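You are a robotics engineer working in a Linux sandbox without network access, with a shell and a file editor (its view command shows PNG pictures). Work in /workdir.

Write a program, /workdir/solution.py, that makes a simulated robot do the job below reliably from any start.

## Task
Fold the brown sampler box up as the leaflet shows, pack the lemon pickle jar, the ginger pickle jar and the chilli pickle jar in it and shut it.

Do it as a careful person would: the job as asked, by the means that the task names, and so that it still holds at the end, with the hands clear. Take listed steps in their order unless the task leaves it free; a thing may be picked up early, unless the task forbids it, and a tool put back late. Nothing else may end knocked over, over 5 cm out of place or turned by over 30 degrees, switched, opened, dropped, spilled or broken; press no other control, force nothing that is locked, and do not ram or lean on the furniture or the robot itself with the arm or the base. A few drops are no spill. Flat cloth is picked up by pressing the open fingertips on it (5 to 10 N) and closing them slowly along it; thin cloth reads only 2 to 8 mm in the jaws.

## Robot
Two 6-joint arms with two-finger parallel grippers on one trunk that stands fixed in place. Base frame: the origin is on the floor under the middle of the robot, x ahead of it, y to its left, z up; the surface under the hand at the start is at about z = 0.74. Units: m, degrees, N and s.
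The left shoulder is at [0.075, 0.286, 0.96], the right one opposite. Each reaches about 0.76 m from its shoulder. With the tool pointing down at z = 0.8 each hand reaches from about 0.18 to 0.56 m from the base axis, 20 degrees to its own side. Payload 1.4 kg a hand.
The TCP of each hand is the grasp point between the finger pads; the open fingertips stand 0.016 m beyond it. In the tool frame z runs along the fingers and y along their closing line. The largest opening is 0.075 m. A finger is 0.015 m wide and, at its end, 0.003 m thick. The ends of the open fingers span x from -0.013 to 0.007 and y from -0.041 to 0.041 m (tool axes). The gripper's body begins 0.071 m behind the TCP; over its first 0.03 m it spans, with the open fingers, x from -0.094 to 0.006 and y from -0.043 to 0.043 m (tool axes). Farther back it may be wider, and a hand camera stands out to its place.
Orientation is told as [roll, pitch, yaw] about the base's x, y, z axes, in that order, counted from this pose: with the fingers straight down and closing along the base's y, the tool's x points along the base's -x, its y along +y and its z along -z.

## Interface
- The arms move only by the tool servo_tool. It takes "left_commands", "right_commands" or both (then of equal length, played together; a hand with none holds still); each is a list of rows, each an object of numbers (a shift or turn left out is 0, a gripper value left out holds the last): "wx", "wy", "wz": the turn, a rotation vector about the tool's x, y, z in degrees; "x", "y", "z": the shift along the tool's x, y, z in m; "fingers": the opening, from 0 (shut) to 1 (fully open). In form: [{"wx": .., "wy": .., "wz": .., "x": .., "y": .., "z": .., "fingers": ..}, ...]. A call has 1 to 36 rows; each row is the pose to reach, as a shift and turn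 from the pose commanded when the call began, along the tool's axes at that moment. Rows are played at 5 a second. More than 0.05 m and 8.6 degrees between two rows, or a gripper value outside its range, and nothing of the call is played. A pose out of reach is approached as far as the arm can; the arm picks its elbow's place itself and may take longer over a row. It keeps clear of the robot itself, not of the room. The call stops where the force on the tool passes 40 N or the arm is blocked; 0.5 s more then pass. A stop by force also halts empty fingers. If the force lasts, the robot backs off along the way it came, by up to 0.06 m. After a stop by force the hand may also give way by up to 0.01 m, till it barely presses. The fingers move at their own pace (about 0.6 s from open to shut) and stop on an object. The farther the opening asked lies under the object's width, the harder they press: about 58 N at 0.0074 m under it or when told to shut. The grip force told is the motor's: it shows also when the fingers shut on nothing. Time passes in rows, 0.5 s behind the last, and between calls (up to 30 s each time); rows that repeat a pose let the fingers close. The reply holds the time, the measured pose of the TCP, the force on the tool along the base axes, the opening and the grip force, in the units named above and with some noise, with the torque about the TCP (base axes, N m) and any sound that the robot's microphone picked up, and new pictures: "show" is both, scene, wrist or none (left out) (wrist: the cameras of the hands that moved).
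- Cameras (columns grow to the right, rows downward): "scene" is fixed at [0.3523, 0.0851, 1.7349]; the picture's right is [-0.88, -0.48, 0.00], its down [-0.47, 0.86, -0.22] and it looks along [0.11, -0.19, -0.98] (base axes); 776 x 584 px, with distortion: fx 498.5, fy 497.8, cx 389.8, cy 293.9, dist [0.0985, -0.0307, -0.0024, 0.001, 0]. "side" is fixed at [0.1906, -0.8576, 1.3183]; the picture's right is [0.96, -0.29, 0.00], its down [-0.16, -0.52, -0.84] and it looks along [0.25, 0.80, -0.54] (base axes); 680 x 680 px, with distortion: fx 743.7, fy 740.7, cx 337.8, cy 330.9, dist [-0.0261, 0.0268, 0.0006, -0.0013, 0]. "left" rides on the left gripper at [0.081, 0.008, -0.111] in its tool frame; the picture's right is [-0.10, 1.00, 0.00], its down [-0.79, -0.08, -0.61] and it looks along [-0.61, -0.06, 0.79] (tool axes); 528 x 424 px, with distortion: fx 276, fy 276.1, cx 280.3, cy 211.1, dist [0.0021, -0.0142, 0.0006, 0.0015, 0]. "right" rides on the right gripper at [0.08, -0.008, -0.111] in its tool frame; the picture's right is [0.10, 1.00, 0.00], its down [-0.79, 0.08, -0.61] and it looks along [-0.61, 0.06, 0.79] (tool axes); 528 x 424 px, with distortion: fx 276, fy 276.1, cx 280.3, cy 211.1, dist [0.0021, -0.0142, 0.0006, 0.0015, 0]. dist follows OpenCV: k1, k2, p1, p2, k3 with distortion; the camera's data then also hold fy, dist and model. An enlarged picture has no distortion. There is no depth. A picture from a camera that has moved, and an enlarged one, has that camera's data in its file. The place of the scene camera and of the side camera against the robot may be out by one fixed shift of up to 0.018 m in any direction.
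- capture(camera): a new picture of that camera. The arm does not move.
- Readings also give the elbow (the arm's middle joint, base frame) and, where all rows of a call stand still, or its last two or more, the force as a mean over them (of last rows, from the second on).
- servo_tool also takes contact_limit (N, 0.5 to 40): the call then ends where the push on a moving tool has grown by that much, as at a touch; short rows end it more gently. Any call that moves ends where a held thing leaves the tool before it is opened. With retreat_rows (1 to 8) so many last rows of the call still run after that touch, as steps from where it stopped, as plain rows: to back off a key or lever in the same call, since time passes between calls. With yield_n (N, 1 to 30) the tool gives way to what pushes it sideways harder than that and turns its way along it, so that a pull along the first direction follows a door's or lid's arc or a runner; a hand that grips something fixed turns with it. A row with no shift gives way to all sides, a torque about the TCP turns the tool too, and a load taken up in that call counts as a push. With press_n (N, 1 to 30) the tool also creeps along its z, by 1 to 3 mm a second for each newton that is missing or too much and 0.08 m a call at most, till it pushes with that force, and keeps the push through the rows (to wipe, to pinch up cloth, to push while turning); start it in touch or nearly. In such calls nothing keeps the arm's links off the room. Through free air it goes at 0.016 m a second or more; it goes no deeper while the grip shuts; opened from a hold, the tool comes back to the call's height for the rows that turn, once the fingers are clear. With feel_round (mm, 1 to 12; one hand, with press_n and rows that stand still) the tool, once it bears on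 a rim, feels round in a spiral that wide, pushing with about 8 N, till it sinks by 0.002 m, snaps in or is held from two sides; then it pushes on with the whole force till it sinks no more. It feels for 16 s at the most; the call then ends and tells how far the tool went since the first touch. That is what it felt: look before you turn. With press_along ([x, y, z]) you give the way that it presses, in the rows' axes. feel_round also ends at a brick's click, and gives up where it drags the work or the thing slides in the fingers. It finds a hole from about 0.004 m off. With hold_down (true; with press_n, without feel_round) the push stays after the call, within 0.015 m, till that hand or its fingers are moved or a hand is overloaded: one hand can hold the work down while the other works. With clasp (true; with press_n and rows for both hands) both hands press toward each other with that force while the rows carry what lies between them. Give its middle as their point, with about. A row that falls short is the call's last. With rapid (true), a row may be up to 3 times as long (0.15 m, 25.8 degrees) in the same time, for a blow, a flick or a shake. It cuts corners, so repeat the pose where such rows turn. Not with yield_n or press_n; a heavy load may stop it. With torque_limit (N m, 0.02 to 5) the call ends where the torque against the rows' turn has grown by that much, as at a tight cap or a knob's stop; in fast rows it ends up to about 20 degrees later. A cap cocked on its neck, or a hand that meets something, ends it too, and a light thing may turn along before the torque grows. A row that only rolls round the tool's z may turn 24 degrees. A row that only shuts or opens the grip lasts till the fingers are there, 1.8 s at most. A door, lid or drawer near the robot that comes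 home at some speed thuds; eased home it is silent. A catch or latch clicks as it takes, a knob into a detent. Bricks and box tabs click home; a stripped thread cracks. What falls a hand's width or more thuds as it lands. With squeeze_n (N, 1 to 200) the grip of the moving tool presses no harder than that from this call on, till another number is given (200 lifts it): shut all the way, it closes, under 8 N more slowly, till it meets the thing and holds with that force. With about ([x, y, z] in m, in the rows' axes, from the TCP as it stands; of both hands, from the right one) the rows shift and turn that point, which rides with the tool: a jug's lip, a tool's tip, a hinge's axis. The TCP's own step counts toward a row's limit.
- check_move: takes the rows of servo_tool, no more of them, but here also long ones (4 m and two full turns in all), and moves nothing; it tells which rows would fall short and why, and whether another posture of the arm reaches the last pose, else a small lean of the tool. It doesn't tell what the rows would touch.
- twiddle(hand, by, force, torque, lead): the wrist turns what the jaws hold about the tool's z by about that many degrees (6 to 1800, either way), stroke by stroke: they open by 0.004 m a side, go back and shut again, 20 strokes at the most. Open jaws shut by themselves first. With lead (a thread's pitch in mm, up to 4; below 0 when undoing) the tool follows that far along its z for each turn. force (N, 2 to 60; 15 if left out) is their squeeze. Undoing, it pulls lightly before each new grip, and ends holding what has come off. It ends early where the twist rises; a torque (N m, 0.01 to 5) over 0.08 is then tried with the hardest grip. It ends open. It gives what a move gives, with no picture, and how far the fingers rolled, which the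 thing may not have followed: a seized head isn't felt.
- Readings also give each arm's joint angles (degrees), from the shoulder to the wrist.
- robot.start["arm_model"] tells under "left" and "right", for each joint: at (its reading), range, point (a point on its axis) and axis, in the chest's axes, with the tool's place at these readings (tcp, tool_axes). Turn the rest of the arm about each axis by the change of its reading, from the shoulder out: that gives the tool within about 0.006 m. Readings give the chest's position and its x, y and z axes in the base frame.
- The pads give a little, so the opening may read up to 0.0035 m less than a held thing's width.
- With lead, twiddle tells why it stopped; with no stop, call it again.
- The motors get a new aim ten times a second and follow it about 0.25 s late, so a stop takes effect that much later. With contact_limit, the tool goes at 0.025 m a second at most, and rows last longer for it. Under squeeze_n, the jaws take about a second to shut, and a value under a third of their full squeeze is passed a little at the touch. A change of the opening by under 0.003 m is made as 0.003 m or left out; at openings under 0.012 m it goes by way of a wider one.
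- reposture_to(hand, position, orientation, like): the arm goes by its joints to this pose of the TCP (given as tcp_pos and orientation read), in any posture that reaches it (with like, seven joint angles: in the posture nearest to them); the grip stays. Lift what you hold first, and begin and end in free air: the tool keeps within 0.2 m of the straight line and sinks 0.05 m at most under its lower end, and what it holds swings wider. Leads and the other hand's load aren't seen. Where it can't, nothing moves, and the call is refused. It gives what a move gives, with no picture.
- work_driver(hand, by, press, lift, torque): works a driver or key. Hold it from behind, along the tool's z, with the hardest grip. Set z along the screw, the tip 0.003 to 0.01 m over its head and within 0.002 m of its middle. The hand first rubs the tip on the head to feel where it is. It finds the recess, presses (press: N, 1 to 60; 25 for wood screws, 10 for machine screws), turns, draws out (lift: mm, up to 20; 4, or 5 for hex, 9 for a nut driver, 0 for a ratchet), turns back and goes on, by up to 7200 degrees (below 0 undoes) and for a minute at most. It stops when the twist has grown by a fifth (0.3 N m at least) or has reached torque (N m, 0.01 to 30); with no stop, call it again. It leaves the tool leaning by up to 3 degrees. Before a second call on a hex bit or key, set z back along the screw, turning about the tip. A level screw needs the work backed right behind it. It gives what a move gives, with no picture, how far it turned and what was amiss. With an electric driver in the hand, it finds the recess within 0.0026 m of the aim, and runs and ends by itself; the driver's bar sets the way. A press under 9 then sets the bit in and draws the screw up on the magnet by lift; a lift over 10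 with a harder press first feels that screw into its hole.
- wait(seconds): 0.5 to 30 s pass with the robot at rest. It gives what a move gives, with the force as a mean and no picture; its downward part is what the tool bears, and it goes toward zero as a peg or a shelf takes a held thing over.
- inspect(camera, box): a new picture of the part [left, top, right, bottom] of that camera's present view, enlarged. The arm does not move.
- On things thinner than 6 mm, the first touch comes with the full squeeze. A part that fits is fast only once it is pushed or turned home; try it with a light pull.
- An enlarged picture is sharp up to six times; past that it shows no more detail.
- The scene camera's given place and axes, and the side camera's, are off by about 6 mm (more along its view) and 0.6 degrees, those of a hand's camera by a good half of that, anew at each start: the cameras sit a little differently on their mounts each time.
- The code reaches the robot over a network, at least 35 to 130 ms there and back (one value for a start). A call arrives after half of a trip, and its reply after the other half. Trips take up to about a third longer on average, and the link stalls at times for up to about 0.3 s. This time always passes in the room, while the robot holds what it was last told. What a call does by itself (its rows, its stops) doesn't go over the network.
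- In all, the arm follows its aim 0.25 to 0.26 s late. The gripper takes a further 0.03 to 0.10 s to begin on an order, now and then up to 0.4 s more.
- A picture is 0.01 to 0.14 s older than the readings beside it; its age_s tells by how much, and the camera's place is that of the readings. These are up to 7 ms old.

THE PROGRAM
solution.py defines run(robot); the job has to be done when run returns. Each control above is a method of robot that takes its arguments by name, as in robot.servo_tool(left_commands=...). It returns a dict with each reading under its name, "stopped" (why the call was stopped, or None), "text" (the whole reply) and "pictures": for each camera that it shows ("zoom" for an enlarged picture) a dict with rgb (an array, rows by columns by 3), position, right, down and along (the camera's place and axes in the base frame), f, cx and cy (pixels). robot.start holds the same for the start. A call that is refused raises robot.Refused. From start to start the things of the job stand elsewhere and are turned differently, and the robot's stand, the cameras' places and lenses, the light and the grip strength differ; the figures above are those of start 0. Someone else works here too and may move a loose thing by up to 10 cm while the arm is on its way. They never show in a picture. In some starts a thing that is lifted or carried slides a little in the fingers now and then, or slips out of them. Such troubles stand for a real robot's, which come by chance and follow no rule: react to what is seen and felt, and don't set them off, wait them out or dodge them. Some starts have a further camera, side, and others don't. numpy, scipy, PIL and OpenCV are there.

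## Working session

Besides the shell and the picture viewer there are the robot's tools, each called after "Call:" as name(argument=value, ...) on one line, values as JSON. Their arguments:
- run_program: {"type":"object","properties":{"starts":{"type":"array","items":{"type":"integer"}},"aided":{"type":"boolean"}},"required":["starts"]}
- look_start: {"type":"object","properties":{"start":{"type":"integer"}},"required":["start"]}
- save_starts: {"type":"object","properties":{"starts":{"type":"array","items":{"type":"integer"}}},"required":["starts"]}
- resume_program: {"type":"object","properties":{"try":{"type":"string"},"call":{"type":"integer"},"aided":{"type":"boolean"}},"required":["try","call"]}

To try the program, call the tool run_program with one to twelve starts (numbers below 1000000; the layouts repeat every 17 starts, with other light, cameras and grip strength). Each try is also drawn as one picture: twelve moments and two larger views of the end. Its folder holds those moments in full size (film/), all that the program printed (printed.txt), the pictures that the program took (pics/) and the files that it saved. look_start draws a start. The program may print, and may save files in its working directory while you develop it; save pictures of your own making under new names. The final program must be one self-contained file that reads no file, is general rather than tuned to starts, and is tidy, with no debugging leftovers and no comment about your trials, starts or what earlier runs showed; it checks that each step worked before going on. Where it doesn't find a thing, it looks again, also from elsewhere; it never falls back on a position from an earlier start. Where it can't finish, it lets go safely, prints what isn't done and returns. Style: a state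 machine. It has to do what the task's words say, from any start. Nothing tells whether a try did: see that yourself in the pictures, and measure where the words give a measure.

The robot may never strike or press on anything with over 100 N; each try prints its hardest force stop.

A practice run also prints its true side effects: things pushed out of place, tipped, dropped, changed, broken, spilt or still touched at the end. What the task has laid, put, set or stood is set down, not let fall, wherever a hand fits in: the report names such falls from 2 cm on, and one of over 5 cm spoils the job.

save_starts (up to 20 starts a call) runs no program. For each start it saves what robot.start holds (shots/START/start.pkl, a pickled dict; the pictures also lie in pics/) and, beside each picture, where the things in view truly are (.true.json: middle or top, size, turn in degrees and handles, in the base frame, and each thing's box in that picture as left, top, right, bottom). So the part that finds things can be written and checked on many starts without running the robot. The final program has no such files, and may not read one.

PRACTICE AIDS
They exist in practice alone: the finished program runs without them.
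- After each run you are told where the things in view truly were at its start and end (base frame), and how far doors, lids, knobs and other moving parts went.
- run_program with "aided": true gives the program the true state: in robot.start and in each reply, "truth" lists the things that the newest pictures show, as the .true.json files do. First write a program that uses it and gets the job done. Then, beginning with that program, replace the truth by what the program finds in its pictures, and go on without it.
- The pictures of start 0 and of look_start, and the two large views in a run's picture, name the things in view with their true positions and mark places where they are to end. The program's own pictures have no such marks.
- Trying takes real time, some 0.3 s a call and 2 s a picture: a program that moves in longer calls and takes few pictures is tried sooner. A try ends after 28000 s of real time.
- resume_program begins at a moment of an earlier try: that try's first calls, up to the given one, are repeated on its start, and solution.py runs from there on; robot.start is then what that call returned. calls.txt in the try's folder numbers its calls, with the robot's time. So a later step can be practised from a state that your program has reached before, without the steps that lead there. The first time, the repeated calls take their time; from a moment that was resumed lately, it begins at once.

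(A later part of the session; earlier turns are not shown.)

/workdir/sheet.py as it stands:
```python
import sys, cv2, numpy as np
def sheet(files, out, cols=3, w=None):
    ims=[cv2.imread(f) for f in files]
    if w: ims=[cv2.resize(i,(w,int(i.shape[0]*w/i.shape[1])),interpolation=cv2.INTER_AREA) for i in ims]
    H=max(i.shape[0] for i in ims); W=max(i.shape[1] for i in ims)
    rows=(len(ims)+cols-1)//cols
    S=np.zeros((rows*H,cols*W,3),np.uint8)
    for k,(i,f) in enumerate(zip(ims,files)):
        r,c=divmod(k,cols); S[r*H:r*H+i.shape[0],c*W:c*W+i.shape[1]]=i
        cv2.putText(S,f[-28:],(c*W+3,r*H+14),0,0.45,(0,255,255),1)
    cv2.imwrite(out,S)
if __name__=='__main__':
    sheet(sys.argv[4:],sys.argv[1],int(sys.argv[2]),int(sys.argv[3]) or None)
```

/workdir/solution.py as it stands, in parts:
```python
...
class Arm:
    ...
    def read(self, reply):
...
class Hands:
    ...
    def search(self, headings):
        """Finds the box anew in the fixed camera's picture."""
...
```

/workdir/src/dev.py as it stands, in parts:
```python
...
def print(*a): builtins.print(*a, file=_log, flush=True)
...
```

View /workdir/v/a.png

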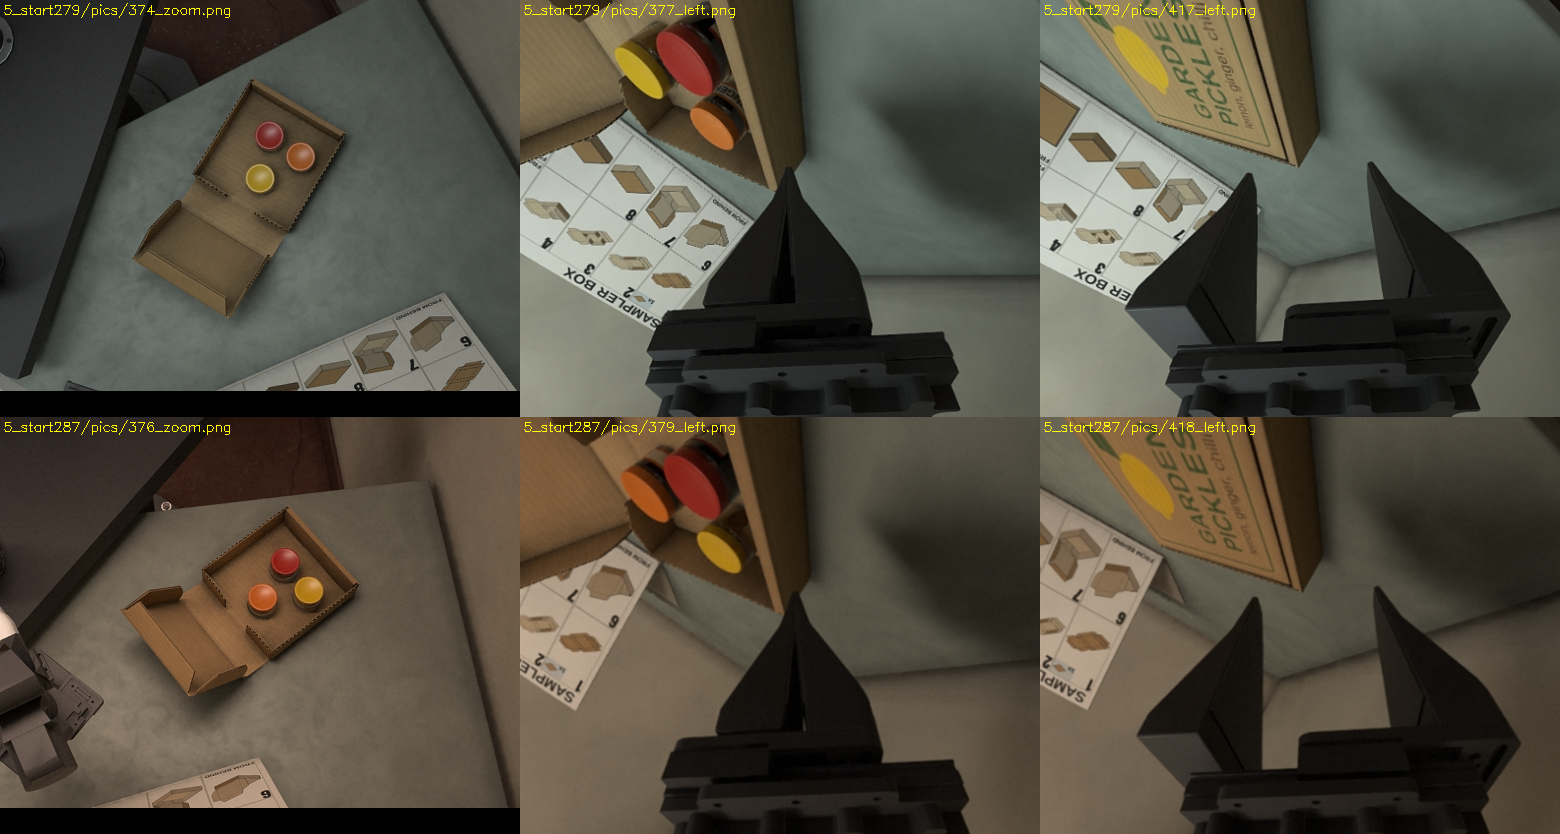

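View /workdir/v/b.png

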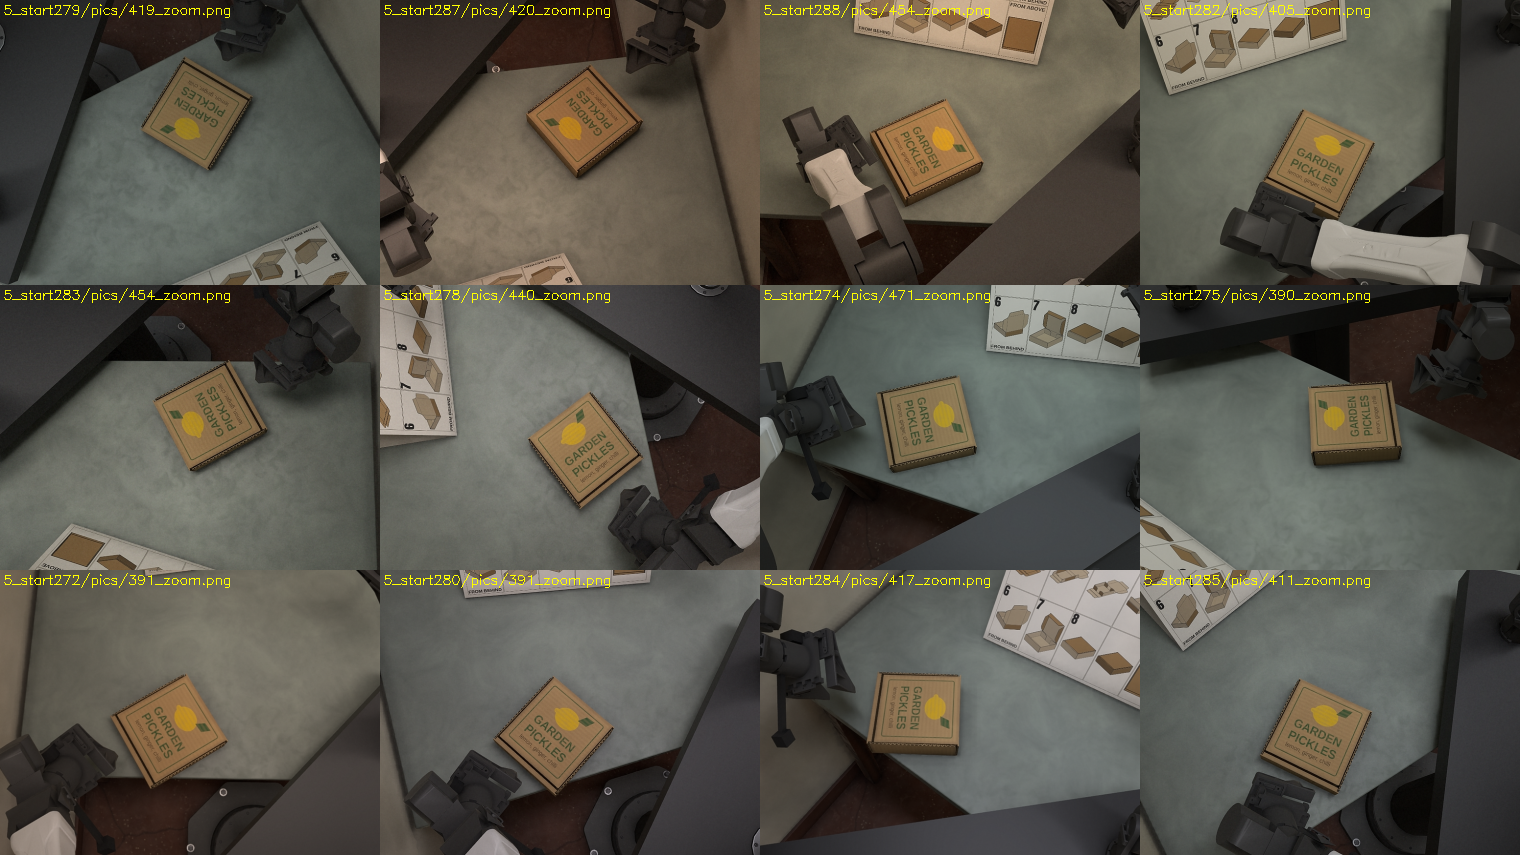

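```bash
cd /workdir && python3 - <<'P'
import ast,re,collections
s=open('solution.py').read(); t=ast.parse(s)
words=collections.Counter(re.findall(r'[A-Za-z_]\w*',s))
defs=set()
for n in ast.walk(t):
    if isinstance(n,(ast.FunctionDef,ast.ClassDef)): defs.add(n.name)
    if isinstance(n,ast.Name) and isinstance(n.ctx,ast.Store): defs.add(n.id)
    if isinstance(n,ast.Attribute) and isinstance(n.ctx,ast.Store): defs.add(n.attr)
    if isinstance(n,ast.alias): defs.add(n.asname or n.name)
    if isinstance(n,ast.arg): defs.add(n.arg)
print('once only:',[d for d in defs if words[d]<2])
print([l for l in s.splitlines() if re.search(r'\bopen\(|truth|pickle\.|print\(|sleep|TODO|debug',l)])
P
sed -n 1,32p solution.py; grep -n "^ *#" solution.py | cut -c1-170
```

```text
once only: ['_tags', 'run']
["                print(f'{state.__name__}: {trouble}')", "            print('Not done:', ', '.join(part + ' jar' * (part in LIDS) for _, parts in STEPS for part in parts if part not in self.done))", "            print('The box is folded, packed and shut.')"]
"""Folds the sampler box in the leaflet's order, packs the three jars and shuts the lid.

Lengths are metres in the base frame and millimetres in the box frame (u towards the front
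wall, v towards the near side wall, z up from the table). Angles are degrees unless noted.
"""
import collections
import contextlib
import functools
import itertools
import math
import re

import cv2
import numpy as np
from scipy.spatial import cKDTree
from scipy.spatial.transform import Rotation

HANDS = ('left', 'right')
UP = np.array([0.0, 0.0, 1.0])
ALONG = np.array([0.0, 1.0, 0.0])
DOWN = np.diag([-1.0, 1.0, -1.0])
TABLE = 0.74
TIP = 0.016
RAD = math.pi / 180


# ---------------------------------------------------------------- geometry

def unit(v):
    v = np.asarray(v, float)
    return v / np.linalg.norm(v, axis=-1, keepdims=True)

27:# ---------------------------------------------------------------- geometry
75:# A pose of the point midway between the fingertips, with the opening in mm and the force
76:# that the hand is to exert at a point (at the fingertips unless given).
189:# ---------------------------------------------------------------- the carton
311:# ---------------------------------------------------------------- seeing
313:# The colours of the jars' lids: redness, yellowness and hue, and the least chroma and redness, as in shadow.
660:# ---------------------------------------------------------------- where things are
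854:# ---------------------------------------------------------------- the robot
1135:# ---------------------------------------------------------------- moves and looks that all steps share
1139:# The places of the table that a hand looks at in search of a jar.
1142:# Grips on a jar, each reaching farther than the last: the hand's pitch, and how far the fingertips pass the jar's middle.
1145:# The hand's pitches between which a fallen jar is turned up, the fullest turn first.
1148:# How a jar is moved: by which hand, in which grip, and how far the hand is swung round at the jar and at its new place.
1382:    # ---- jars
1641:# ---------------------------------------------------------------- the job
1643:# Where the box is worked on (x, y, heading), so that both arms reach the part in hand.
1653:# The steps of the job in their order: the state that begins each, and what it gets done.
1659:# The least angles at which the creases have to stay for the later steps.
1662:# The creases that the rolled front wall holds, and their angles.
1665:# The angles at which the creased lid comes to rest while the box is open.
1668:# The angle of the back wall while a finger holds it against the ears.
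1671:# The gap in millimetres that the hands should have at a working place, and the shifts that may give it, the smallest first.
1747:    # ---- side walls
1858:    # ---- ears
1893:            # An ear is so small that the guesses are compared once more, now that the box's place is settled.
1944:    # ---- front wall
2033:    # ---- back wall, wings and flap
2199:    # ---- jars and lid
2340:    # ---- the machine
```

```bash
cd /workdir && for s in 288 278 283; do echo == $s; grep -n -i -B3 -A3 "stop\|force" runs/135_start$s/calls.txt | cut -c1-160 | head -30; done; grep -il "left the tool\|thud" runs/135_start*/calls.txt runs/135_start*/printed.txt; head -5 runs/135_start288/calls.txt; cut -d' ' -f4- runs/135_start*/calls.txt | sort | uniq -c | sort -rn | head -20
```

```text
== 288
== 278
== 283
1 2.3 s servo_tool
2 5.3 s servo_tool
3 5.3 s capture
4 6.9 s capture
5 11.7 s servo_tool
   2727 servo_tool
   1221 capture
    514 inspect
     50 reposture_to
     40 wait
```

Call:
run_program(starts=[273,276,277,281,286,296,304,305])

```text
start 273: the program ran to its end; ended at 999 s after 412 calls; force stops 1, the hardest at 40 N; side effects: none; picture: runs/136_start273/film.png
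truly, at the start (base frame, m): brown sampler box middle [0.375, -0.111, 0.741], turned 131.0 degrees; lemon pickle jar middle [0.384, 0.126, 0.76], turned 47.0 degrees; brown sampler box inside top [0.373, -0.112, 0.743], turned 131.0 degrees; ginger pickle jar middle [0.573, 0.031, 0.76], turned 177.0 degrees; chilli pickle jar middle [0.47, 0.093, 0.76], turned 175.0 degrees; brown sampler box back wall middle [0.291, -0.183, 0.741], turned to -0.0 degrees (shut 90.0, open 0.0); brown sampler box right back ear middle [0.222, -0.103, 0.741], turned to 0.0 degrees (shut 90.0, open 0.0); brown sampler box right side middle [0.305, -0.03, 0.741], turned to 0.0 degrees (shut 90.0, open 0.0); brown sampler box left back ear middle [0.36, -0.263, 0.741], turned to 0.0 degrees (shut 90.0, open 0.0); brown sampler box left side middle [0.444, -0.191, 0.741], turned to 0.0 degrees (shut 90.0, open 0.0); brown sampler box lid middle [0.21, -0.253, 0.741], turned to 0.0 degrees (shut 90.0, open 0.0); brown sampler box front wall middle [0.459, -0.038, 0.741], turned to -0.0 degrees (shut 90.0, open 0.0); brown sampler box right lid wing middle [0.145, -0.182, 0.742], turned to 0.0 degrees (shut 90.0, open 0.0); brown sampler box right front ear middle [0.39, 0.043, 0.741], turned to 0.0 degrees (shut 90.0, open 0.0); brown sampler box wall top middle [0.48, -0.02, 0.741], turned to -0.0 degrees (shut 90.0, open 0.0); brown sampler box left lid wing middle [0.271, -0.327, 0.741], turned to 0.0 degrees (shut 90.0, open 0.0)
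truly, at the end (base frame, m): brown sampler box middle [0.402, -0.014, 0.741], turned 167.0 degrees; brown sampler box inside top [0.402, -0.015, 0.743], turned 167.0 degrees; ginger pickle jar middle [0.395, -0.052, 0.763], turned -159.0 degrees; brown sampler box right front ear middle [0.371, 0.08, 0.766], turned to 89.6 degrees (shut 90.0, open 0.0); brown sampler box wall top middle [0.422, 0.068, 0.79], turned to 92.4 degrees (shut 90.0, open 0.0); brown sampler box front wall middle [0.422, 0.071, 0.766], turned to 89.4 degrees (shut 90.0, open 0.0); brown sampler box inner wall middle [0.421, 0.064, 0.766], turned to 86.8 degrees (shut 90.0, open 0.0); brown sampler box lid flap middle [0.42, 0.06, 0.769], turned to 86.5 degrees (shut 90.0, open 0.0); brown sampler box right side middle [0.323, 0.005, 0.766], turned to 89.7 degrees (shut 90.0, open 0.0); brown sampler box right lid wing middle [0.328, 0.0, 0.771], turned to 94.5 degrees (shut 90.0, open 0.0); brown sampler box left front ear middle [0.473, 0.055, 0.766], turned to 89.6 degrees (shut 90.0, open 0.0); brown sampler box lid middle [0.401, -0.02, 0.79], turned to 93.2 degrees (shut 90.0, open 0.0); leaflet middle [0.629, -0.409, 0.873], turned -145.0 degrees; brown sampler box back wall middle [0.382, -0.099, 0.766], turned to 87.5 degrees (shut 90.0, open 0.0); brown sampler box right back ear middle [0.33, -0.082, 0.766], turned to 89.4 degrees (shut 90.0, open 0.0); brown sampler box left back ear middle [0.435, -0.107, 0.766], turned to 89.4 degrees (shut 90.0, open 0.0)
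truly, parts that move: brown sampler box back wall turns from 90 (shut) to 0 (open) degrees: -0 at the start, -1.7 to 90.6 on the way, 87.5 at the end; brown sampler box right back ear turns from 90 (shut) to 0 (open) degrees: 0 at the start, -17.4 to 172.1 on the way, 89.4 at the end; brown sampler box right side turns from 90 (shut) to 0 (open) degrees: 0 at the start, 0 to 143.8 on the way, 89.7 at the end; brown sampler box left back ear turns from 90 (shut) to 0 (open) degrees: 0 at the start, -19.1 to 94.3 on the way, 89.4 at the end; brown sampler box left side turns from 90 (shut) to 0 (open) degrees: 0 at the start, 0 to 144.4 on the way, 89.7 at the end; brown sampler box lid turns from 90 (shut) to 0 (open) degrees: 0 at the start, -2.8 to 94.7 on the way, 93.2 at the end; brown sampler box front wall turns from 90 (shut) to 0 (open) degrees: -0 at the start, -1.3 to 90.5 on the way, 89.4 at the end; brown sampler box right lid wing turns from 90 (shut) to 0 (open) degrees: 0 at the start, 0 to 172 on the way, 94.5 at the end
back_ears: stopped in row 30 (left hand): the force on the tool passed its limit at 40 N (the readings are from after the stop); the commanded pose is now the measured one
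The box is folded, packed and shut.

start 276: the program ran to its end; ended at 838 s after 355 calls; force stops 0; side effects: none; picture: runs/136_start276/film.png
truly, at the start (base frame, m): brown sampler box middle [0.335, -0.209, 0.741], turned 145.0 degrees; lemon pickle jar middle [0.623, 0.102, 0.76], turned 133.0 degrees; brown sampler box inside top [0.334, -0.21, 0.743], turned 145.0 degrees; ginger pickle jar middle [0.464, 0.045, 0.76], turned 64.0 degrees; chilli pickle jar middle [0.549, -0.012, 0.76], turned 119.0 degrees; brown sampler box right front ear middle [0.313, -0.056, 0.741], turned to -0.0 degrees (shut 90.0, open 0.0); brown sampler box right side middle [0.249, -0.148, 0.741], turned to 0.0 degrees (shut 90.0, open 0.0); brown sampler box left side middle [0.422, -0.27, 0.741], turned to 0.0 degrees (shut 90.0, open 0.0); brown sampler box front wall middle [0.399, -0.117, 0.741], turned to -0.0 degrees (shut 90.0, open 0.0); brown sampler box back wall middle [0.272, -0.3, 0.741], turned to -0.0 degrees (shut 90.0, open 0.0); brown sampler box wall top middle [0.415, -0.095, 0.741], turned to -0.0 degrees (shut 90.0, open 0.0); brown sampler box left front ear middle [0.487, -0.177, 0.741], turned to -0.0 degrees (shut 90.0, open 0.0); brown sampler box right back ear middle [0.185, -0.238, 0.741], turned to 0.0 degrees (shut 90.0, open 0.0); brown sampler box left back ear middle [0.359, -0.36, 0.741], turned to 0.0 degrees (shut 90.0, open 0.0); brown sampler box inner wall middle [0.431, -0.072, 0.741], turned to 0.0 degrees (shut 90.0, open 0.0); brown sampler box lid middle [0.211, -0.386, 0.741], turned to 0.0 degrees (shut 90.0, open 0.0)
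truly, at the end (base frame, m): brown sampler box middle [0.402, -0.019, 0.741], turned 165.0 degrees; lemon pickle jar middle [0.385, 0.011, 0.763], turned 147.0 degrees; brown sampler box inside top [0.401, -0.02, 0.743], turned 165.0 degrees; ginger pickle jar middle [0.447, -0.009, 0.763], turned 63.0 degrees; chilli pickle jar middle [0.395, -0.058, 0.763], turned 146.0 degrees; leaflet middle [0.477, -0.481, 0.873], turned -135.0 degrees; brown sampler box right front ear middle [0.373, 0.076, 0.766], turned to 89.6 degrees (shut 90.0, open 0.0); brown sampler box wall top middle [0.423, 0.062, 0.79], turned to 92.3 degrees (shut 90.0, open 0.0); brown sampler box front wall middle [0.424, 0.065, 0.766], turned to 89.4 degrees (shut 90.0, open 0.0); brown sampler box inner wall middle [0.422, 0.058, 0.766], turned to 86.8 degrees (shut 90.0, open 0.0); brown sampler box lid flap middle [0.421, 0.054, 0.769], turned to 86.6 degrees (shut 90.0, open 0.0); brown sampler box right side middle [0.323, 0.003, 0.766], turned to 89.6 degrees (shut 90.0, open 0.0); brown sampler box right lid wing middle [0.328, -0.003, 0.771], turned to 94.7 degrees (shut 90.0, open 0.0); brown sampler box left front ear middle [0.474, 0.048, 0.766], turned to 89.6 degrees (shut 90.0, open 0.0); brown sampler box lid middle [0.4, -0.025, 0.79], turned to 93.1 degrees (shut 90.0, open 0.0); brown sampler box back wall middle [0.379, -0.103, 0.766], turned to 87.5 degrees (shut 90.0, open 0.0)
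truly, parts that move: brown sampler box right front ear turns from 90 (shut) to 0 (open) degrees: -0 at the start, -15.8 to 90.5 on the way, 89.6 at the end; brown sampler box right side turns from 90 (shut) to 0 (open) degrees: 0 at the start, 0 to 143.4 on the way, 89.6 at the end; brown sampler box left side turns from 90 (shut) to 0 (open) degrees: 0 at the start, 0 to 144.2 on the way, 89.6 at the end; brown sampler box front wall turns from 90 (shut) to 0 (open) degrees: -0 at the start, -0.1 to 90.5 on the way, 89.4 at the end; brown sampler box back wall turns from 90 (shut) to 0 (open) degrees: -0 at the start, -1.7 to 90.6 on the way, 87.5 at the end; brown sampler box wall top turns from 90 (shut) to 0 (open) degrees: -0 at the start, -0.5 to 92.3 on the way, 92.3 at the end; brown sampler box left front ear turns from 90 (shut) to 0 (open) degrees: -0 at the start, -18.2 to 91.2 on the way, 89.6 at the end; brown sampler box right back ear turns from 90 (shut) to 0 (open) degrees: 0 at the start, -16.4 to 115.5 on the way, 89.4 at the end
The box is folded, packed and shut.

start 277: the program ran to its end; ended at 883 s after 349 calls; force stops 0; side effects: none; picture: runs/136_start277/film.png
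truly, at the start (base frame, m): brown sampler box middle [0.308, -0.092, 0.741], turned 136.0 degrees; lemon pickle jar middle [0.474, 0.193, 0.76], turned 18.0 degrees; brown sampler box inside top [0.307, -0.093, 0.743], turned 136.0 degrees; ginger pickle jar middle [0.609, 0.067, 0.76], turned -161.0 degrees; chilli pickle jar middle [0.706, 0.008, 0.76], turned -179.0 degrees; brown sampler box right front ear middle [0.309, 0.063, 0.741], turned to -0.0 degrees (shut 90.0, open 0.0); brown sampler box wall top middle [0.404, 0.009, 0.741], turned to -0.0 degrees (shut 90.0, open 0.0); brown sampler box inner wall middle [0.423, 0.029, 0.741], turned to 0.0 degrees (shut 90.0, open 0.0); brown sampler box back wall middle [0.231, -0.172, 0.741], turned to -0.0 degrees (shut 90.0, open 0.0); brown sampler box front wall middle [0.385, -0.011, 0.741], turned to -0.0 degrees (shut 90.0, open 0.0); brown sampler box left back ear middle [0.308, -0.245, 0.741], turned to 0.0 degrees (shut 90.0, open 0.0); brown sampler box left side middle [0.385, -0.165, 0.741], turned to 0.0 degrees (shut 90.0, open 0.0); brown sampler box right side middle [0.231, -0.018, 0.741], turned to 0.0 degrees (shut 90.0, open 0.0); brown sampler box right back ear middle [0.155, -0.099, 0.741], turned to 0.0 degrees (shut 90.0, open 0.0); brown sampler box lid middle [0.158, -0.249, 0.741], turned to 0.0 degrees (shut 90.0, open 0.0); brown sampler box left lid wing middle [0.226, -0.317, 0.741], turned to 0.0 degrees (shut 90.0, open 0.0)
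truly, at the end (base frame, m): brown sampler box middle [0.398, -0.014, 0.741], turned 166.0 degrees; brown sampler box inside top [0.397, -0.015, 0.743], turned 166.0 degrees; ginger pickle jar middle [0.392, -0.051, 0.763], turned -142.0 degrees; chilli pickle jar middle [0.384, 0.017, 0.763], turned -159.0 degrees; brown sampler box right front ear middle [0.367, 0.08, 0.766], turned to 89.6 degrees (shut 90.0, open 0.0); brown sampler box wall top middle [0.418, 0.067, 0.79], turned to 91.8 degrees (shut 90.0, open 0.0); brown sampler box front wall middle [0.418, 0.071, 0.766], turned to 89.4 degrees (shut 90.0, open 0.0); brown sampler box inner wall middle [0.417, 0.064, 0.766], turned to 87.4 degrees (shut 90.0, open 0.0); brown sampler box lid flap middle [0.416, 0.059, 0.769], turned to 86.7 degrees (shut 90.0, open 0.0); brown sampler box right side middle [0.318, 0.006, 0.766], turned to 89.7 degrees (shut 90.0, open 0.0); brown sampler box right lid wing middle [0.323, 0.001, 0.771], turned to 92.5 degrees (shut 90.0, open 0.0); leaflet middle [0.57, -0.363, 0.873], turned -116.0 degrees; brown sampler box left front ear middle [0.469, 0.055, 0.766], turned to 89.6 degrees (shut 90.0, open 0.0); brown sampler box lid middle [0.396, -0.021, 0.79], turned to 92.9 degrees (shut 90.0, open 0.0); brown sampler box back wall middle [0.377, -0.099, 0.766], turned to 87.5 degrees (shut 90.0, open 0.0); brown sampler box right back ear middle [0.325, -0.082, 0.766], turned to 89.4 degrees (shut 90.0, open 0.0)
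truly, parts that move: brown sampler box right front ear turns from 90 (shut) to 0 (open) degrees: -0 at the start, -14.5 to 90.1 on the way, 89.6 at the end; brown sampler box wall top turns from 90 (shut) to 0 (open) degrees: -0 at the start, -0.4 to 91.8 on the way, 91.8 at the end; brown sampler box inner wall turns from 90 (shut) to 0 (open) degrees: 0 at the start, 0 to 113.3 on the way, 87.4 at the end; brown sampler box back wall turns from 90 (shut) to 0 (open) degrees: -0 at the start, -1.8 to 90.5 on the way, 87.5 at the end; brown sampler box front wall turns from 90 (shut) to 0 (open) degrees: -0 at the start, -0 to 90.5 on the way, 89.4 at the end; brown sampler box left back ear turns from 90 (shut) to 0 (open) degrees: 0 at the start, -19.2 to 98.6 on the way, 89.8 at the end; brown sampler box left side turns from 90 (shut) to 0 (open) degrees: 0 at the start, 0 to 144.5 on the way, 89.7 at the end; brown sampler box right side turns from 90 (shut) to 0 (open) degrees: 0 at the start, 0 to 143.1 on the way, 89.7 at the end
The box is folded, packed and shut.

start 281: the program ran to its end; ended at 955 s after 396 calls; force stops 0; side effects: none; picture: runs/136_start281/film.png
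truly, at the start (base frame, m): brown sampler box middle [0.344, -0.137, 0.741], turned 161.0 degrees; lemon pickle jar middle [0.504, 0.153, 0.76], turned 147.0 degrees; brown sampler box inside top [0.344, -0.138, 0.743], turned 161.0 degrees; ginger pickle jar middle [0.608, -0.008, 0.76], turned 120.0 degrees; chilli pickle jar middle [0.573, 0.207, 0.76], turned 24.0 degrees; brown sampler box right side middle [0.244, -0.102, 0.741], turned to 0.0 degrees (shut 90.0, open 0.0); brown sampler box back wall middle [0.308, -0.242, 0.741], turned to -0.0 degrees (shut 90.0, open 0.0); brown sampler box right back ear middle [0.208, -0.207, 0.741], turned to 0.0 degrees (shut 90.0, open 0.0); brown sampler box front wall middle [0.381, -0.032, 0.741], turned to -0.0 degrees (shut 90.0, open 0.0); brown sampler box left side middle [0.445, -0.172, 0.741], turned to 0.0 degrees (shut 90.0, open 0.0); brown sampler box right front ear middle [0.281, 0.004, 0.741], turned to -0.0 degrees (shut 90.0, open 0.0); brown sampler box wall top middle [0.39, -0.005, 0.741], turned to -0.0 degrees (shut 90.0, open 0.0); brown sampler box left back ear middle [0.408, -0.276, 0.741], turned to 0.0 degrees (shut 90.0, open 0.0); brown sampler box inner wall middle [0.399, 0.021, 0.741], turned to 0.0 degrees (shut 90.0, open 0.0); brown sampler box left front ear middle [0.482, -0.065, 0.741], turned to -0.0 degrees (shut 90.0, open 0.0); brown sampler box lid middle [0.273, -0.342, 0.741], turned to 0.0 degrees (shut 90.0, open 0.0)
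truly, at the end (base frame, m): brown sampler box middle [0.396, -0.001, 0.741], turned 163.0 degrees; lemon pickle jar middle [0.444, 0.008, 0.763], turned 133.0 degrees; brown sampler box inside top [0.395, -0.002, 0.743], turned 163.0 degrees; ginger pickle jar middle [0.382, 0.03, 0.763], turned 142.0 degrees; chilli pickle jar middle [0.387, -0.038, 0.763], turned 28.0 degrees; brown sampler box right front ear middle [0.37, 0.094, 0.766], turned to 89.6 degrees (shut 90.0, open 0.0); brown sampler box wall top middle [0.42, 0.079, 0.79], turned to 92.2 degrees (shut 90.0, open 0.0); brown sampler box front wall middle [0.421, 0.083, 0.766], turned to 89.4 degrees (shut 90.0, open 0.0); brown sampler box lid flap middle [0.418, 0.072, 0.772], turned to 87.4 degrees (shut 90.0, open 0.0); brown sampler box inner wall middle [0.419, 0.076, 0.766], turned to 86.9 degrees (shut 90.0, open 0.0); brown sampler box right side middle [0.318, 0.023, 0.766], turned to 89.7 degrees (shut 90.0, open 0.0); brown sampler box right lid wing middle [0.323, 0.018, 0.772], turned to 94.6 degrees (shut 90.0, open 0.0); brown sampler box left front ear middle [0.47, 0.064, 0.766], turned to 89.6 degrees (shut 90.0, open 0.0); brown sampler box lid middle [0.394, -0.007, 0.791], turned to 92.2 degrees (shut 90.0, open 0.0); leaflet middle [0.617, -0.374, 0.873], turned -149.0 degrees; brown sampler box right back ear middle [0.32, -0.065, 0.766], turned to 89.4 degrees (shut 90.0, open 0.0)
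truly, parts that move: brown sampler box right side turns from 90 (shut) to 0 (open) degrees: 0 at the start, 0 to 143 on the way, 89.7 at the end; brown sampler box back wall turns from 90 (shut) to 0 (open) degrees: -0 at the start, -1.7 to 90.6 on the way, 87.5 at the end; brown sampler box right back ear turns from 90 (shut) to 0 (open) degrees: 0 at the start, -14.4 to 138.3 on the way, 89.4 at the end; brown sampler box front wall turns from 90 (shut) to 0 (open) degrees: -0 at the start, -0.1 to 90.5 on the way, 89.4 at the end; brown sampler box left side turns from 90 (shut) to 0 (open) degrees: 0 at the start, 0 to 144.3 on the way, 89.7 at the end; brown sampler box right front ear turns from 90 (shut) to 0 (open) degrees: -0 at the start, -14.2 to 90 on the way, 89.6 at the end; brown sampler box wall top turns from 90 (shut) to 0 (open) degrees: -0 at the start, -0.5 to 92.2 on the way, 92.2 at the end; brown sampler box left back ear turns from 90 (shut) to 0 (open) degrees: 0 at the start, -18.7 to 92.6 on the way, 89.5 at the end
wings: the box is not to be seen
The box is folded, packed and shut.

start 286: the program ran to its end; ended at 885 s after 372 calls; force stops 0; side effects: none; picture: runs/136_start286/film.png
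truly, at the start (base frame, m): brown sampler box middle [0.38, -0.14, 0.741], turned 120.0 degrees; lemon pickle jar middle [0.677, 0.054, 0.76], turned 36.0 degrees; brown sampler box inside top [0.378, -0.141, 0.743], turned 120.0 degrees; ginger pickle jar middle [0.641, -0.028, 0.76], turned 103.0 degrees; chilli pickle jar middle [0.518, 0.064, 0.76], turned -40.0 degrees; brown sampler box back wall middle [0.283, -0.196, 0.741], turned to -0.0 degrees (shut 90.0, open 0.0); brown sampler box right side middle [0.326, -0.048, 0.741], turned to 0.0 degrees (shut 90.0, open 0.0); brown sampler box right back ear middle [0.231, -0.103, 0.741], turned to 0.0 degrees (shut 90.0, open 0.0); brown sampler box lid middle [0.191, -0.249, 0.741], turned to 0.0 degrees (shut 90.0, open 0.0); brown sampler box left back ear middle [0.337, -0.287, 0.741], turned to 0.0 degrees (shut 90.0, open 0.0); brown sampler box right front ear middle [0.424, 0.008, 0.741], turned to -0.0 degrees (shut 90.0, open 0.0); brown sampler box right lid wing middle [0.141, -0.167, 0.741], turned to 0.0 degrees (shut 90.0, open 0.0); brown sampler box left side middle [0.433, -0.232, 0.741], turned to 0.0 degrees (shut 90.0, open 0.0); brown sampler box left lid wing middle [0.237, -0.333, 0.741], turned to 0.0 degrees (shut 90.0, open 0.0); brown sampler box front wall middle [0.476, -0.084, 0.741], turned to -0.0 degrees (shut 90.0, open 0.0); brown sampler box wall top middle [0.5, -0.07, 0.741], turned to -0.0 degrees (shut 90.0, open 0.0)
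truly, at the end (base frame, m): brown sampler box middle [0.402, -0.009, 0.741], turned 165.0 degrees; lemon pickle jar middle [0.399, -0.049, 0.763], turned 54.0 degrees; brown sampler box inside top [0.401, -0.011, 0.743], turned 165.0 degrees; ginger pickle jar middle [0.388, 0.019, 0.763], turned 74.0 degrees; chilli pickle jar middle [0.449, 0.003, 0.763], turned -18.0 degrees; leaflet middle [0.457, -0.458, 0.873], turned -141.0 degrees; brown sampler box right front ear middle [0.373, 0.085, 0.766], turned to 89.6 degrees (shut 90.0, open 0.0); brown sampler box wall top middle [0.424, 0.071, 0.79], turned to 92.2 degrees (shut 90.0, open 0.0); brown sampler box front wall middle [0.424, 0.075, 0.766], turned to 89.4 degrees (shut 90.0, open 0.0); brown sampler box lid flap middle [0.421, 0.063, 0.771], turned to 87.3 degrees (shut 90.0, open 0.0); brown sampler box inner wall middle [0.423, 0.068, 0.766], turned to 87.0 degrees (shut 90.0, open 0.0); brown sampler box right side middle [0.323, 0.012, 0.766], turned to 89.7 degrees (shut 90.0, open 0.0); brown sampler box right lid wing middle [0.328, 0.007, 0.772], turned to 93.6 degrees (shut 90.0, open 0.0); brown sampler box left front ear middle [0.474, 0.058, 0.766], turned to 89.6 degrees (shut 90.0, open 0.0); brown sampler box lid middle [0.4, -0.016, 0.791], turned to 92.3 degrees (shut 90.0, open 0.0); brown sampler box back wall middle [0.379, -0.094, 0.766], turned to 87.4 degrees (shut 90.0, open 0.0)
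truly, parts that move: brown sampler box back wall turns from 90 (shut) to 0 (open) degrees: -0 at the start, -1.6 to 90.6 on the way, 87.4 at the end; brown sampler box right side turns from 90 (shut) to 0 (open) degrees: 0 at the start, 0 to 144.1 on the way, 89.7 at the end; brown sampler box right back ear turns from 90 (shut) to 0 (open) degrees: 0 at the start, -18.2 to 102.4 on the way, 89.4 at the end; brown sampler box lid turns from 90 (shut) to 0 (open) degrees: 0 at the start, -2.9 to 94.6 on the way, 92.3 at the end; brown sampler box left back ear turns from 90 (shut) to 0 (open) degrees: 0 at the start, -14.6 to 93.7 on the way, 89.4 at the end; brown sampler box right front ear turns from 90 (shut) to 0 (open) degrees: -0 at the start, -17.9 to 90.8 on the way, 89.6 at the end; brown sampler box right lid wing turns from 90 (shut) to 0 (open) degrees: 0 at the start, 0 to 172 on the way, 93.6 at the end; brown sampler box left side turns from 90 (shut) to 0 (open) degrees: 0 at the start, 0 to 143 on the way, 89.7 at the end
The box is folded, packed and shut.

start 296: the program ran to its end; ended at 942 s after 362 calls; force stops 0; side effects: none; picture: runs/136_start296/film.png
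truly, at the start (base frame, m): brown sampler box middle [0.395, -0.064, 0.741], turned 106.0 degrees; lemon pickle jar middle [0.618, -0.006, 0.76], turned 83.0 degrees; brown sampler box inside top [0.394, -0.065, 0.743], turned 106.0 degrees; ginger pickle jar middle [0.465, 0.159, 0.76], turned -145.0 degrees; chilli pickle jar middle [0.559, 0.112, 0.76], turned 107.0 degrees; brown sampler box right side middle [0.366, 0.038, 0.741], turned to 0.0 degrees (shut 90.0, open 0.0); brown sampler box right front ear middle [0.474, 0.069, 0.741], turned to -0.0 degrees (shut 90.0, open 0.0); brown sampler box back wall middle [0.288, -0.095, 0.741], turned to -0.0 degrees (shut 90.0, open 0.0); brown sampler box left back ear middle [0.318, -0.197, 0.741], turned to 0.0 degrees (shut 90.0, open 0.0); brown sampler box right back ear middle [0.26, 0.007, 0.741], turned to 0.0 degrees (shut 90.0, open 0.0); brown sampler box lid middle [0.186, -0.124, 0.741], turned to 0.0 degrees (shut 90.0, open 0.0); brown sampler box left lid wing middle [0.21, -0.217, 0.741], turned to 0.0 degrees (shut 90.0, open 0.0); brown sampler box left side middle [0.424, -0.166, 0.741], turned to -0.0 degrees (shut 90.0, open 0.0); brown sampler box right lid wing middle [0.157, -0.032, 0.741], turned to 0.0 degrees (shut 90.0, open 0.0); brown sampler box front wall middle [0.502, -0.034, 0.741], turned to -0.0 degrees (shut 90.0, open 0.0); brown sampler box wall top middle [0.529, -0.026, 0.741], turned to -0.0 degrees (shut 90.0, open 0.0)
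truly, at the end (base frame, m): brown sampler box middle [0.398, -0.008, 0.741], turned 167.0 degrees; lemon pickle jar middle [0.394, -0.047, 0.763], turned 113.0 degrees; brown sampler box inside top [0.397, -0.009, 0.743], turned 167.0 degrees; ginger pickle jar middle [0.44, 0.004, 0.763], turned -129.0 degrees; chilli pickle jar middle [0.386, 0.022, 0.763], turned 124.0 degrees; brown sampler box right front ear middle [0.365, 0.085, 0.766], turned to 89.6 degrees (shut 90.0, open 0.0); brown sampler box wall top middle [0.416, 0.074, 0.79], turned to 91.8 degrees (shut 90.0, open 0.0); brown sampler box front wall middle [0.417, 0.077, 0.766], turned to 89.4 degrees (shut 90.0, open 0.0); brown sampler box inner wall middle [0.416, 0.07, 0.766], turned to 87.4 degrees (shut 90.0, open 0.0); brown sampler box lid flap middle [0.415, 0.066, 0.767], turned to 86.1 degrees (shut 90.0, open 0.0); brown sampler box right side middle [0.318, 0.011, 0.766], turned to 89.6 degrees (shut 90.0, open 0.0); brown sampler box right lid wing middle [0.321, 0.006, 0.77], turned to 87.9 degrees (shut 90.0, open 0.0); brown sampler box left front ear middle [0.467, 0.062, 0.766], turned to 89.6 degrees (shut 90.0, open 0.0); brown sampler box lid middle [0.396, -0.015, 0.789], turned to 93.6 degrees (shut 90.0, open 0.0); leaflet middle [0.609, -0.354, 0.873], turned -140.0 degrees; brown sampler box back wall middle [0.378, -0.093, 0.766], turned to 87.5 degrees (shut 90.0, open 0.0)
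truly, parts that move: brown sampler box right side turns from 90 (shut) to 0 (open) degrees: 0 at the start, 0 to 144.2 on the way, 89.6 at the end; brown sampler box right front ear turns from 90 (shut) to 0 (open) degrees: -0 at the start, -18.1 to 90 on the way, 89.6 at the end; brown sampler box back wall turns from 90 (shut) to 0 (open) degrees: -0 at the start, -1.7 to 90.5 on the way, 87.5 at the end; brown sampler box left back ear turns from 90 (shut) to 0 (open) degrees: 0 at the start, -18.1 to 90.7 on the way, 89.7 at the end; brown sampler box right back ear turns from 90 (shut) to 0 (open) degrees: 0 at the start, -18.4 to 151.4 on the way, 89.7 at the end; brown sampler box lid turns from 90 (shut) to 0 (open) degrees: 0 at the start, -2.9 to 94.7 on the way, 93.6 at the end; brown sampler box left lid wing turns from 90 (shut) to 0 (open) degrees: 0 at the start, 0 to 167.4 on the way, 91.1 at the end; brown sampler box left side turns from 90 (shut) to 0 (open) degrees: -0 at the start, -0 to 144.1 on the way, 89.6 at the end
The box is folded, packed and shut.

start 304: the program ran to its end; ended at 935 s after 364 calls; force stops 0; side effects: none; picture: runs/136_start304/film.png
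truly, at the start (base frame, m): brown sampler box middle [0.335, -0.186, 0.741], turned 141.0 degrees; lemon pickle jar middle [0.423, 0.05, 0.76], turned 86.0 degrees; brown sampler box inside top [0.334, -0.188, 0.743], turned 141.0 degrees; ginger pickle jar middle [0.6, -0.047, 0.76], turned -135.0 degrees; chilli pickle jar middle [0.476, 0.117, 0.76], turned -77.0 degrees; brown sampler box right front ear middle [0.322, -0.032, 0.741], turned to -0.0 degrees (shut 90.0, open 0.0); brown sampler box right side middle [0.252, -0.12, 0.741], turned to 0.0 degrees (shut 90.0, open 0.0); brown sampler box wall top middle [0.421, -0.077, 0.741], turned to -0.0 degrees (shut 90.0, open 0.0); brown sampler box front wall middle [0.404, -0.099, 0.741], turned to -0.0 degrees (shut 90.0, open 0.0); brown sampler box inner wall middle [0.438, -0.056, 0.741], turned to 0.0 degrees (shut 90.0, open 0.0); brown sampler box back wall middle [0.265, -0.273, 0.741], turned to -0.0 degrees (shut 90.0, open 0.0); brown sampler box right back ear middle [0.183, -0.207, 0.741], turned to 0.0 degrees (shut 90.0, open 0.0); brown sampler box left side middle [0.418, -0.252, 0.741], turned to 0.0 degrees (shut 90.0, open 0.0); brown sampler box left back ear middle [0.349, -0.339, 0.741], turned to 0.0 degrees (shut 90.0, open 0.0); brown sampler box lid middle [0.199, -0.356, 0.741], turned to 0.0 degrees (shut 90.0, open 0.0); brown sampler box right lid wing middle [0.122, -0.299, 0.741], turned to 0.0 degrees (shut 90.0, open 0.0)
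truly, at the end (base frame, m): brown sampler box middle [0.401, -0.014, 0.741], turned 167.0 degrees; lemon pickle jar middle [0.447, -0.001, 0.763], turned 117.0 degrees; brown sampler box inside top [0.401, -0.016, 0.743], turned 167.0 degrees; ginger pickle jar middle [0.402, -0.055, 0.763], turned 172.0 degrees; chilli pickle jar middle [0.392, 0.014, 0.763], turned -56.0 degrees; leaflet middle [0.487, -0.485, 0.873], turned -126.0 degrees; brown sampler box right front ear middle [0.369, 0.079, 0.766], turned to 89.6 degrees (shut 90.0, open 0.0); brown sampler box wall top middle [0.42, 0.067, 0.79], turned to 91.9 degrees (shut 90.0, open 0.0); brown sampler box front wall middle [0.421, 0.07, 0.766], turned to 89.4 degrees (shut 90.0, open 0.0); brown sampler box inner wall middle [0.419, 0.064, 0.766], turned to 87.2 degrees (shut 90.0, open 0.0); brown sampler box lid flap middle [0.418, 0.059, 0.768], turned to 86.3 degrees (shut 90.0, open 0.0); brown sampler box right side middle [0.322, 0.004, 0.766], turned to 89.7 degrees (shut 90.0, open 0.0); brown sampler box right lid wing middle [0.327, -0.001, 0.77], turned to 94.6 degrees (shut 90.0, open 0.0); brown sampler box left front ear middle [0.471, 0.055, 0.766], turned to 89.6 degrees (shut 90.0, open 0.0); brown sampler box lid middle [0.4, -0.021, 0.789], turned to 93.4 degrees (shut 90.0, open 0.0); brown sampler box back wall middle [0.381, -0.099, 0.766], turned to 87.5 degrees (shut 90.0, open 0.0)
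truly, parts that move: brown sampler box right front ear turns from 90 (shut) to 0 (open) degrees: -0 at the start, -17.3 to 90.5 on the way, 89.6 at the end; brown sampler box right side turns from 90 (shut) to 0 (open) degrees: 0 at the start, 0 to 143.9 on the way, 89.7 at the end; brown sampler box wall top turns from 90 (shut) to 0 (open) degrees: -0 at the start, -0.4 to 91.9 on the way, 91.9 at the end; brown sampler box front wall turns from 90 (shut) to 0 (open) degrees: -0 at the start, -0.1 to 90.5 on the way, 89.4 at the end; brown sampler box inner wall turns from 90 (shut) to 0 (open) degrees: 0 at the start, 0 to 110.2 on the way, 87.2 at the end; brown sampler box back wall turns from 90 (shut) to 0 (open) degrees: -0 at the start, -1.6 to 90.5 on the way, 87.5 at the end; brown sampler box right back ear turns from 90 (shut) to 0 (open) degrees: 0 at the start, -17.6 to 108.9 on the way, 89.8 at the end; brown sampler box left side turns from 90 (shut) to 0 (open) degrees: 0 at the start, 0 to 143.9 on the way, 89.7 at the end
The box is folded, packed and shut.

start 305: the program ran to its end; ended at 944 s after 391 calls; force stops 0; side effects: none; picture: runs/136_start305/film.png
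truly, at the start (base frame, m): brown sampler box middle [0.338, -0.038, 0.741], turned 142.0 degrees; lemon pickle jar middle [0.453, 0.157, 0.76], turned 134.0 degrees; brown sampler box inside top [0.337, -0.039, 0.743], turned 142.0 degrees; ginger pickle jar middle [0.55, 0.144, 0.76], turned -141.0 degrees; chilli pickle jar middle [0.661, 0.144, 0.76], turned -177.0 degrees; brown sampler box right front ear middle [0.325, 0.116, 0.741], turned to -0.0 degrees (shut 90.0, open 0.0); brown sampler box back wall middle [0.269, -0.125, 0.741], turned to -0.0 degrees (shut 90.0, open 0.0); brown sampler box inner wall middle [0.441, 0.093, 0.741], turned to 0.0 degrees (shut 90.0, open 0.0); brown sampler box wall top middle [0.424, 0.072, 0.741], turned to -0.0 degrees (shut 90.0, open 0.0); brown sampler box front wall middle [0.407, 0.05, 0.741], turned to -0.0 degrees (shut 90.0, open 0.0); brown sampler box right back ear middle [0.186, -0.059, 0.741], turned to 0.0 degrees (shut 90.0, open 0.0); brown sampler box left back ear middle [0.353, -0.19, 0.741], turned to 0.0 degrees (shut 90.0, open 0.0); brown sampler box lid middle [0.203, -0.208, 0.741], turned to 0.0 degrees (shut 90.0, open 0.0); brown sampler box right side middle [0.255, 0.028, 0.741], turned to 0.0 degrees (shut 90.0, open 0.0); brown sampler box left side middle [0.421, -0.103, 0.741], turned to 0.0 degrees (shut 90.0, open 0.0); brown sampler box right lid wing middle [0.126, -0.151, 0.741], turned to 0.0 degrees (shut 90.0, open 0.0)
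truly, at the end (base frame, m): brown sampler box middle [0.392, -0.011, 0.741], turned 164.0 degrees; lemon pickle jar middle [0.437, 0.001, 0.763], turned 148.0 degrees; brown sampler box inside top [0.391, -0.013, 0.743], turned 164.0 degrees; ginger pickle jar middle [0.388, -0.048, 0.763], turned -129.0 degrees; chilli pickle jar middle [0.377, 0.02, 0.763], turned -168.0 degrees; brown sampler box right front ear middle [0.364, 0.083, 0.766], turned to 89.6 degrees (shut 90.0, open 0.0); brown sampler box wall top middle [0.414, 0.07, 0.79], turned to 92.0 degrees (shut 90.0, open 0.0); brown sampler box front wall middle [0.415, 0.073, 0.766], turned to 89.4 degrees (shut 90.0, open 0.0); brown sampler box inner wall middle [0.413, 0.066, 0.766], turned to 87.2 degrees (shut 90.0, open 0.0); brown sampler box lid flap middle [0.412, 0.062, 0.768], turned to 86.3 degrees (shut 90.0, open 0.0); brown sampler box right side middle [0.313, 0.011, 0.766], turned to 89.6 degrees (shut 90.0, open 0.0); brown sampler box right lid wing middle [0.318, 0.005, 0.77], turned to 94.2 degrees (shut 90.0, open 0.0); brown sampler box left front ear middle [0.464, 0.055, 0.766], turned to 89.6 degrees (shut 90.0, open 0.0); brown sampler box lid middle [0.39, -0.018, 0.789], turned to 93.4 degrees (shut 90.0, open 0.0); leaflet middle [0.597, -0.317, 0.873], turned -144.0 degrees; tube connector middle [-0.043, -0.489, 0.746], turned -45.0 degrees
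truly, parts that move: brown sampler box right front ear turns from 90 (shut) to 0 (open) degrees: -0 at the start, -14.1 to 90.9 on the way, 89.6 at the end; brown sampler box back wall turns from 90 (shut) to 0 (open) degrees: -0 at the start, -1.6 to 90.6 on the way, 87.5 at the end; brown sampler box inner wall turns from 90 (shut) to 0 (open) degrees: 0 at the start, -0.1 to 110.4 on the way, 87.2 at the end; brown sampler box wall top turns from 90 (shut) to 0 (open) degrees: -0 at the start, -0.4 to 92 on the way, 92 at the end; brown sampler box front wall turns from 90 (shut) to 0 (open) degrees: -0 at the start, -0 to 90.5 on the way, 89.4 at the end; brown sampler box right back ear turns from 90 (shut) to 0 (open) degrees: 0 at the start, -14.4 to 92.2 on the way, 89.7 at the end; brown sampler box left back ear turns from 90 (shut) to 0 (open) degrees: 0 at the start, -20.5 to 92.2 on the way, 89.7 at the end; brown sampler box lid turns from 90 (shut) to 0 (open) degrees: 0 at the start, -2.9 to 94.7 on the way, 93.4 at the end
lower_lid: a pose is out of reach
The box is folded, packed and shut.
```

```bash
cd /workdir
python3 - <<'P'
import glob,sys
sys.path.insert(0,'/workdir')
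from sheet import sheet
fs=[]
for s in (273,276,277,281,286,296,304,305):
    p=sorted(glob.glob(f'/workdir/runs/136_start{s}/pics/*.png'))
    sc=[i for i,f in enumerate(p) if 'scene' in f][-1]
    fs.append([f for f in p[:sc+1] if 'zoom' in f][-1])
    fs.append([f for f in p if 'zoom' in f][-1])
sheet(fs,'/workdir/v/b.png',4,380)
P
ls runs/136_start273/pics | grep png | sed -n 20,70p | tr '\n' ' '
```

```text
052_left.png 054_left.png 062_left.png 065_scene.png 067_zoom.png 068_right.png 077_right.png 080_zoom.png 081_right.png 089_right.png 091_right.png 102_right.png 105_right.png 110_right.png 112_zoom.png 113_right.png 119_right.png 120_zoom.png 122_zoom.png 123_right.png 132_right.png 134_right.png 143_right.png 145_right.png 149_right.png 151_zoom.png 152_right.png 158_right.png 159_zoom.png 162_left.png 166_right.png 179_zoom.png 181_left.png 182_zoom.png 186_right.png 187_zoom.png 189_scene.png 191_right.png 195_zoom.png 196_right.png 201_left.png 205_right.png 208_left.png 209_right.png 210_zoom.png 213_right.png 216_left.png 217_right.png 218_zoom.png 223_right.png 227_zoom.png 
```

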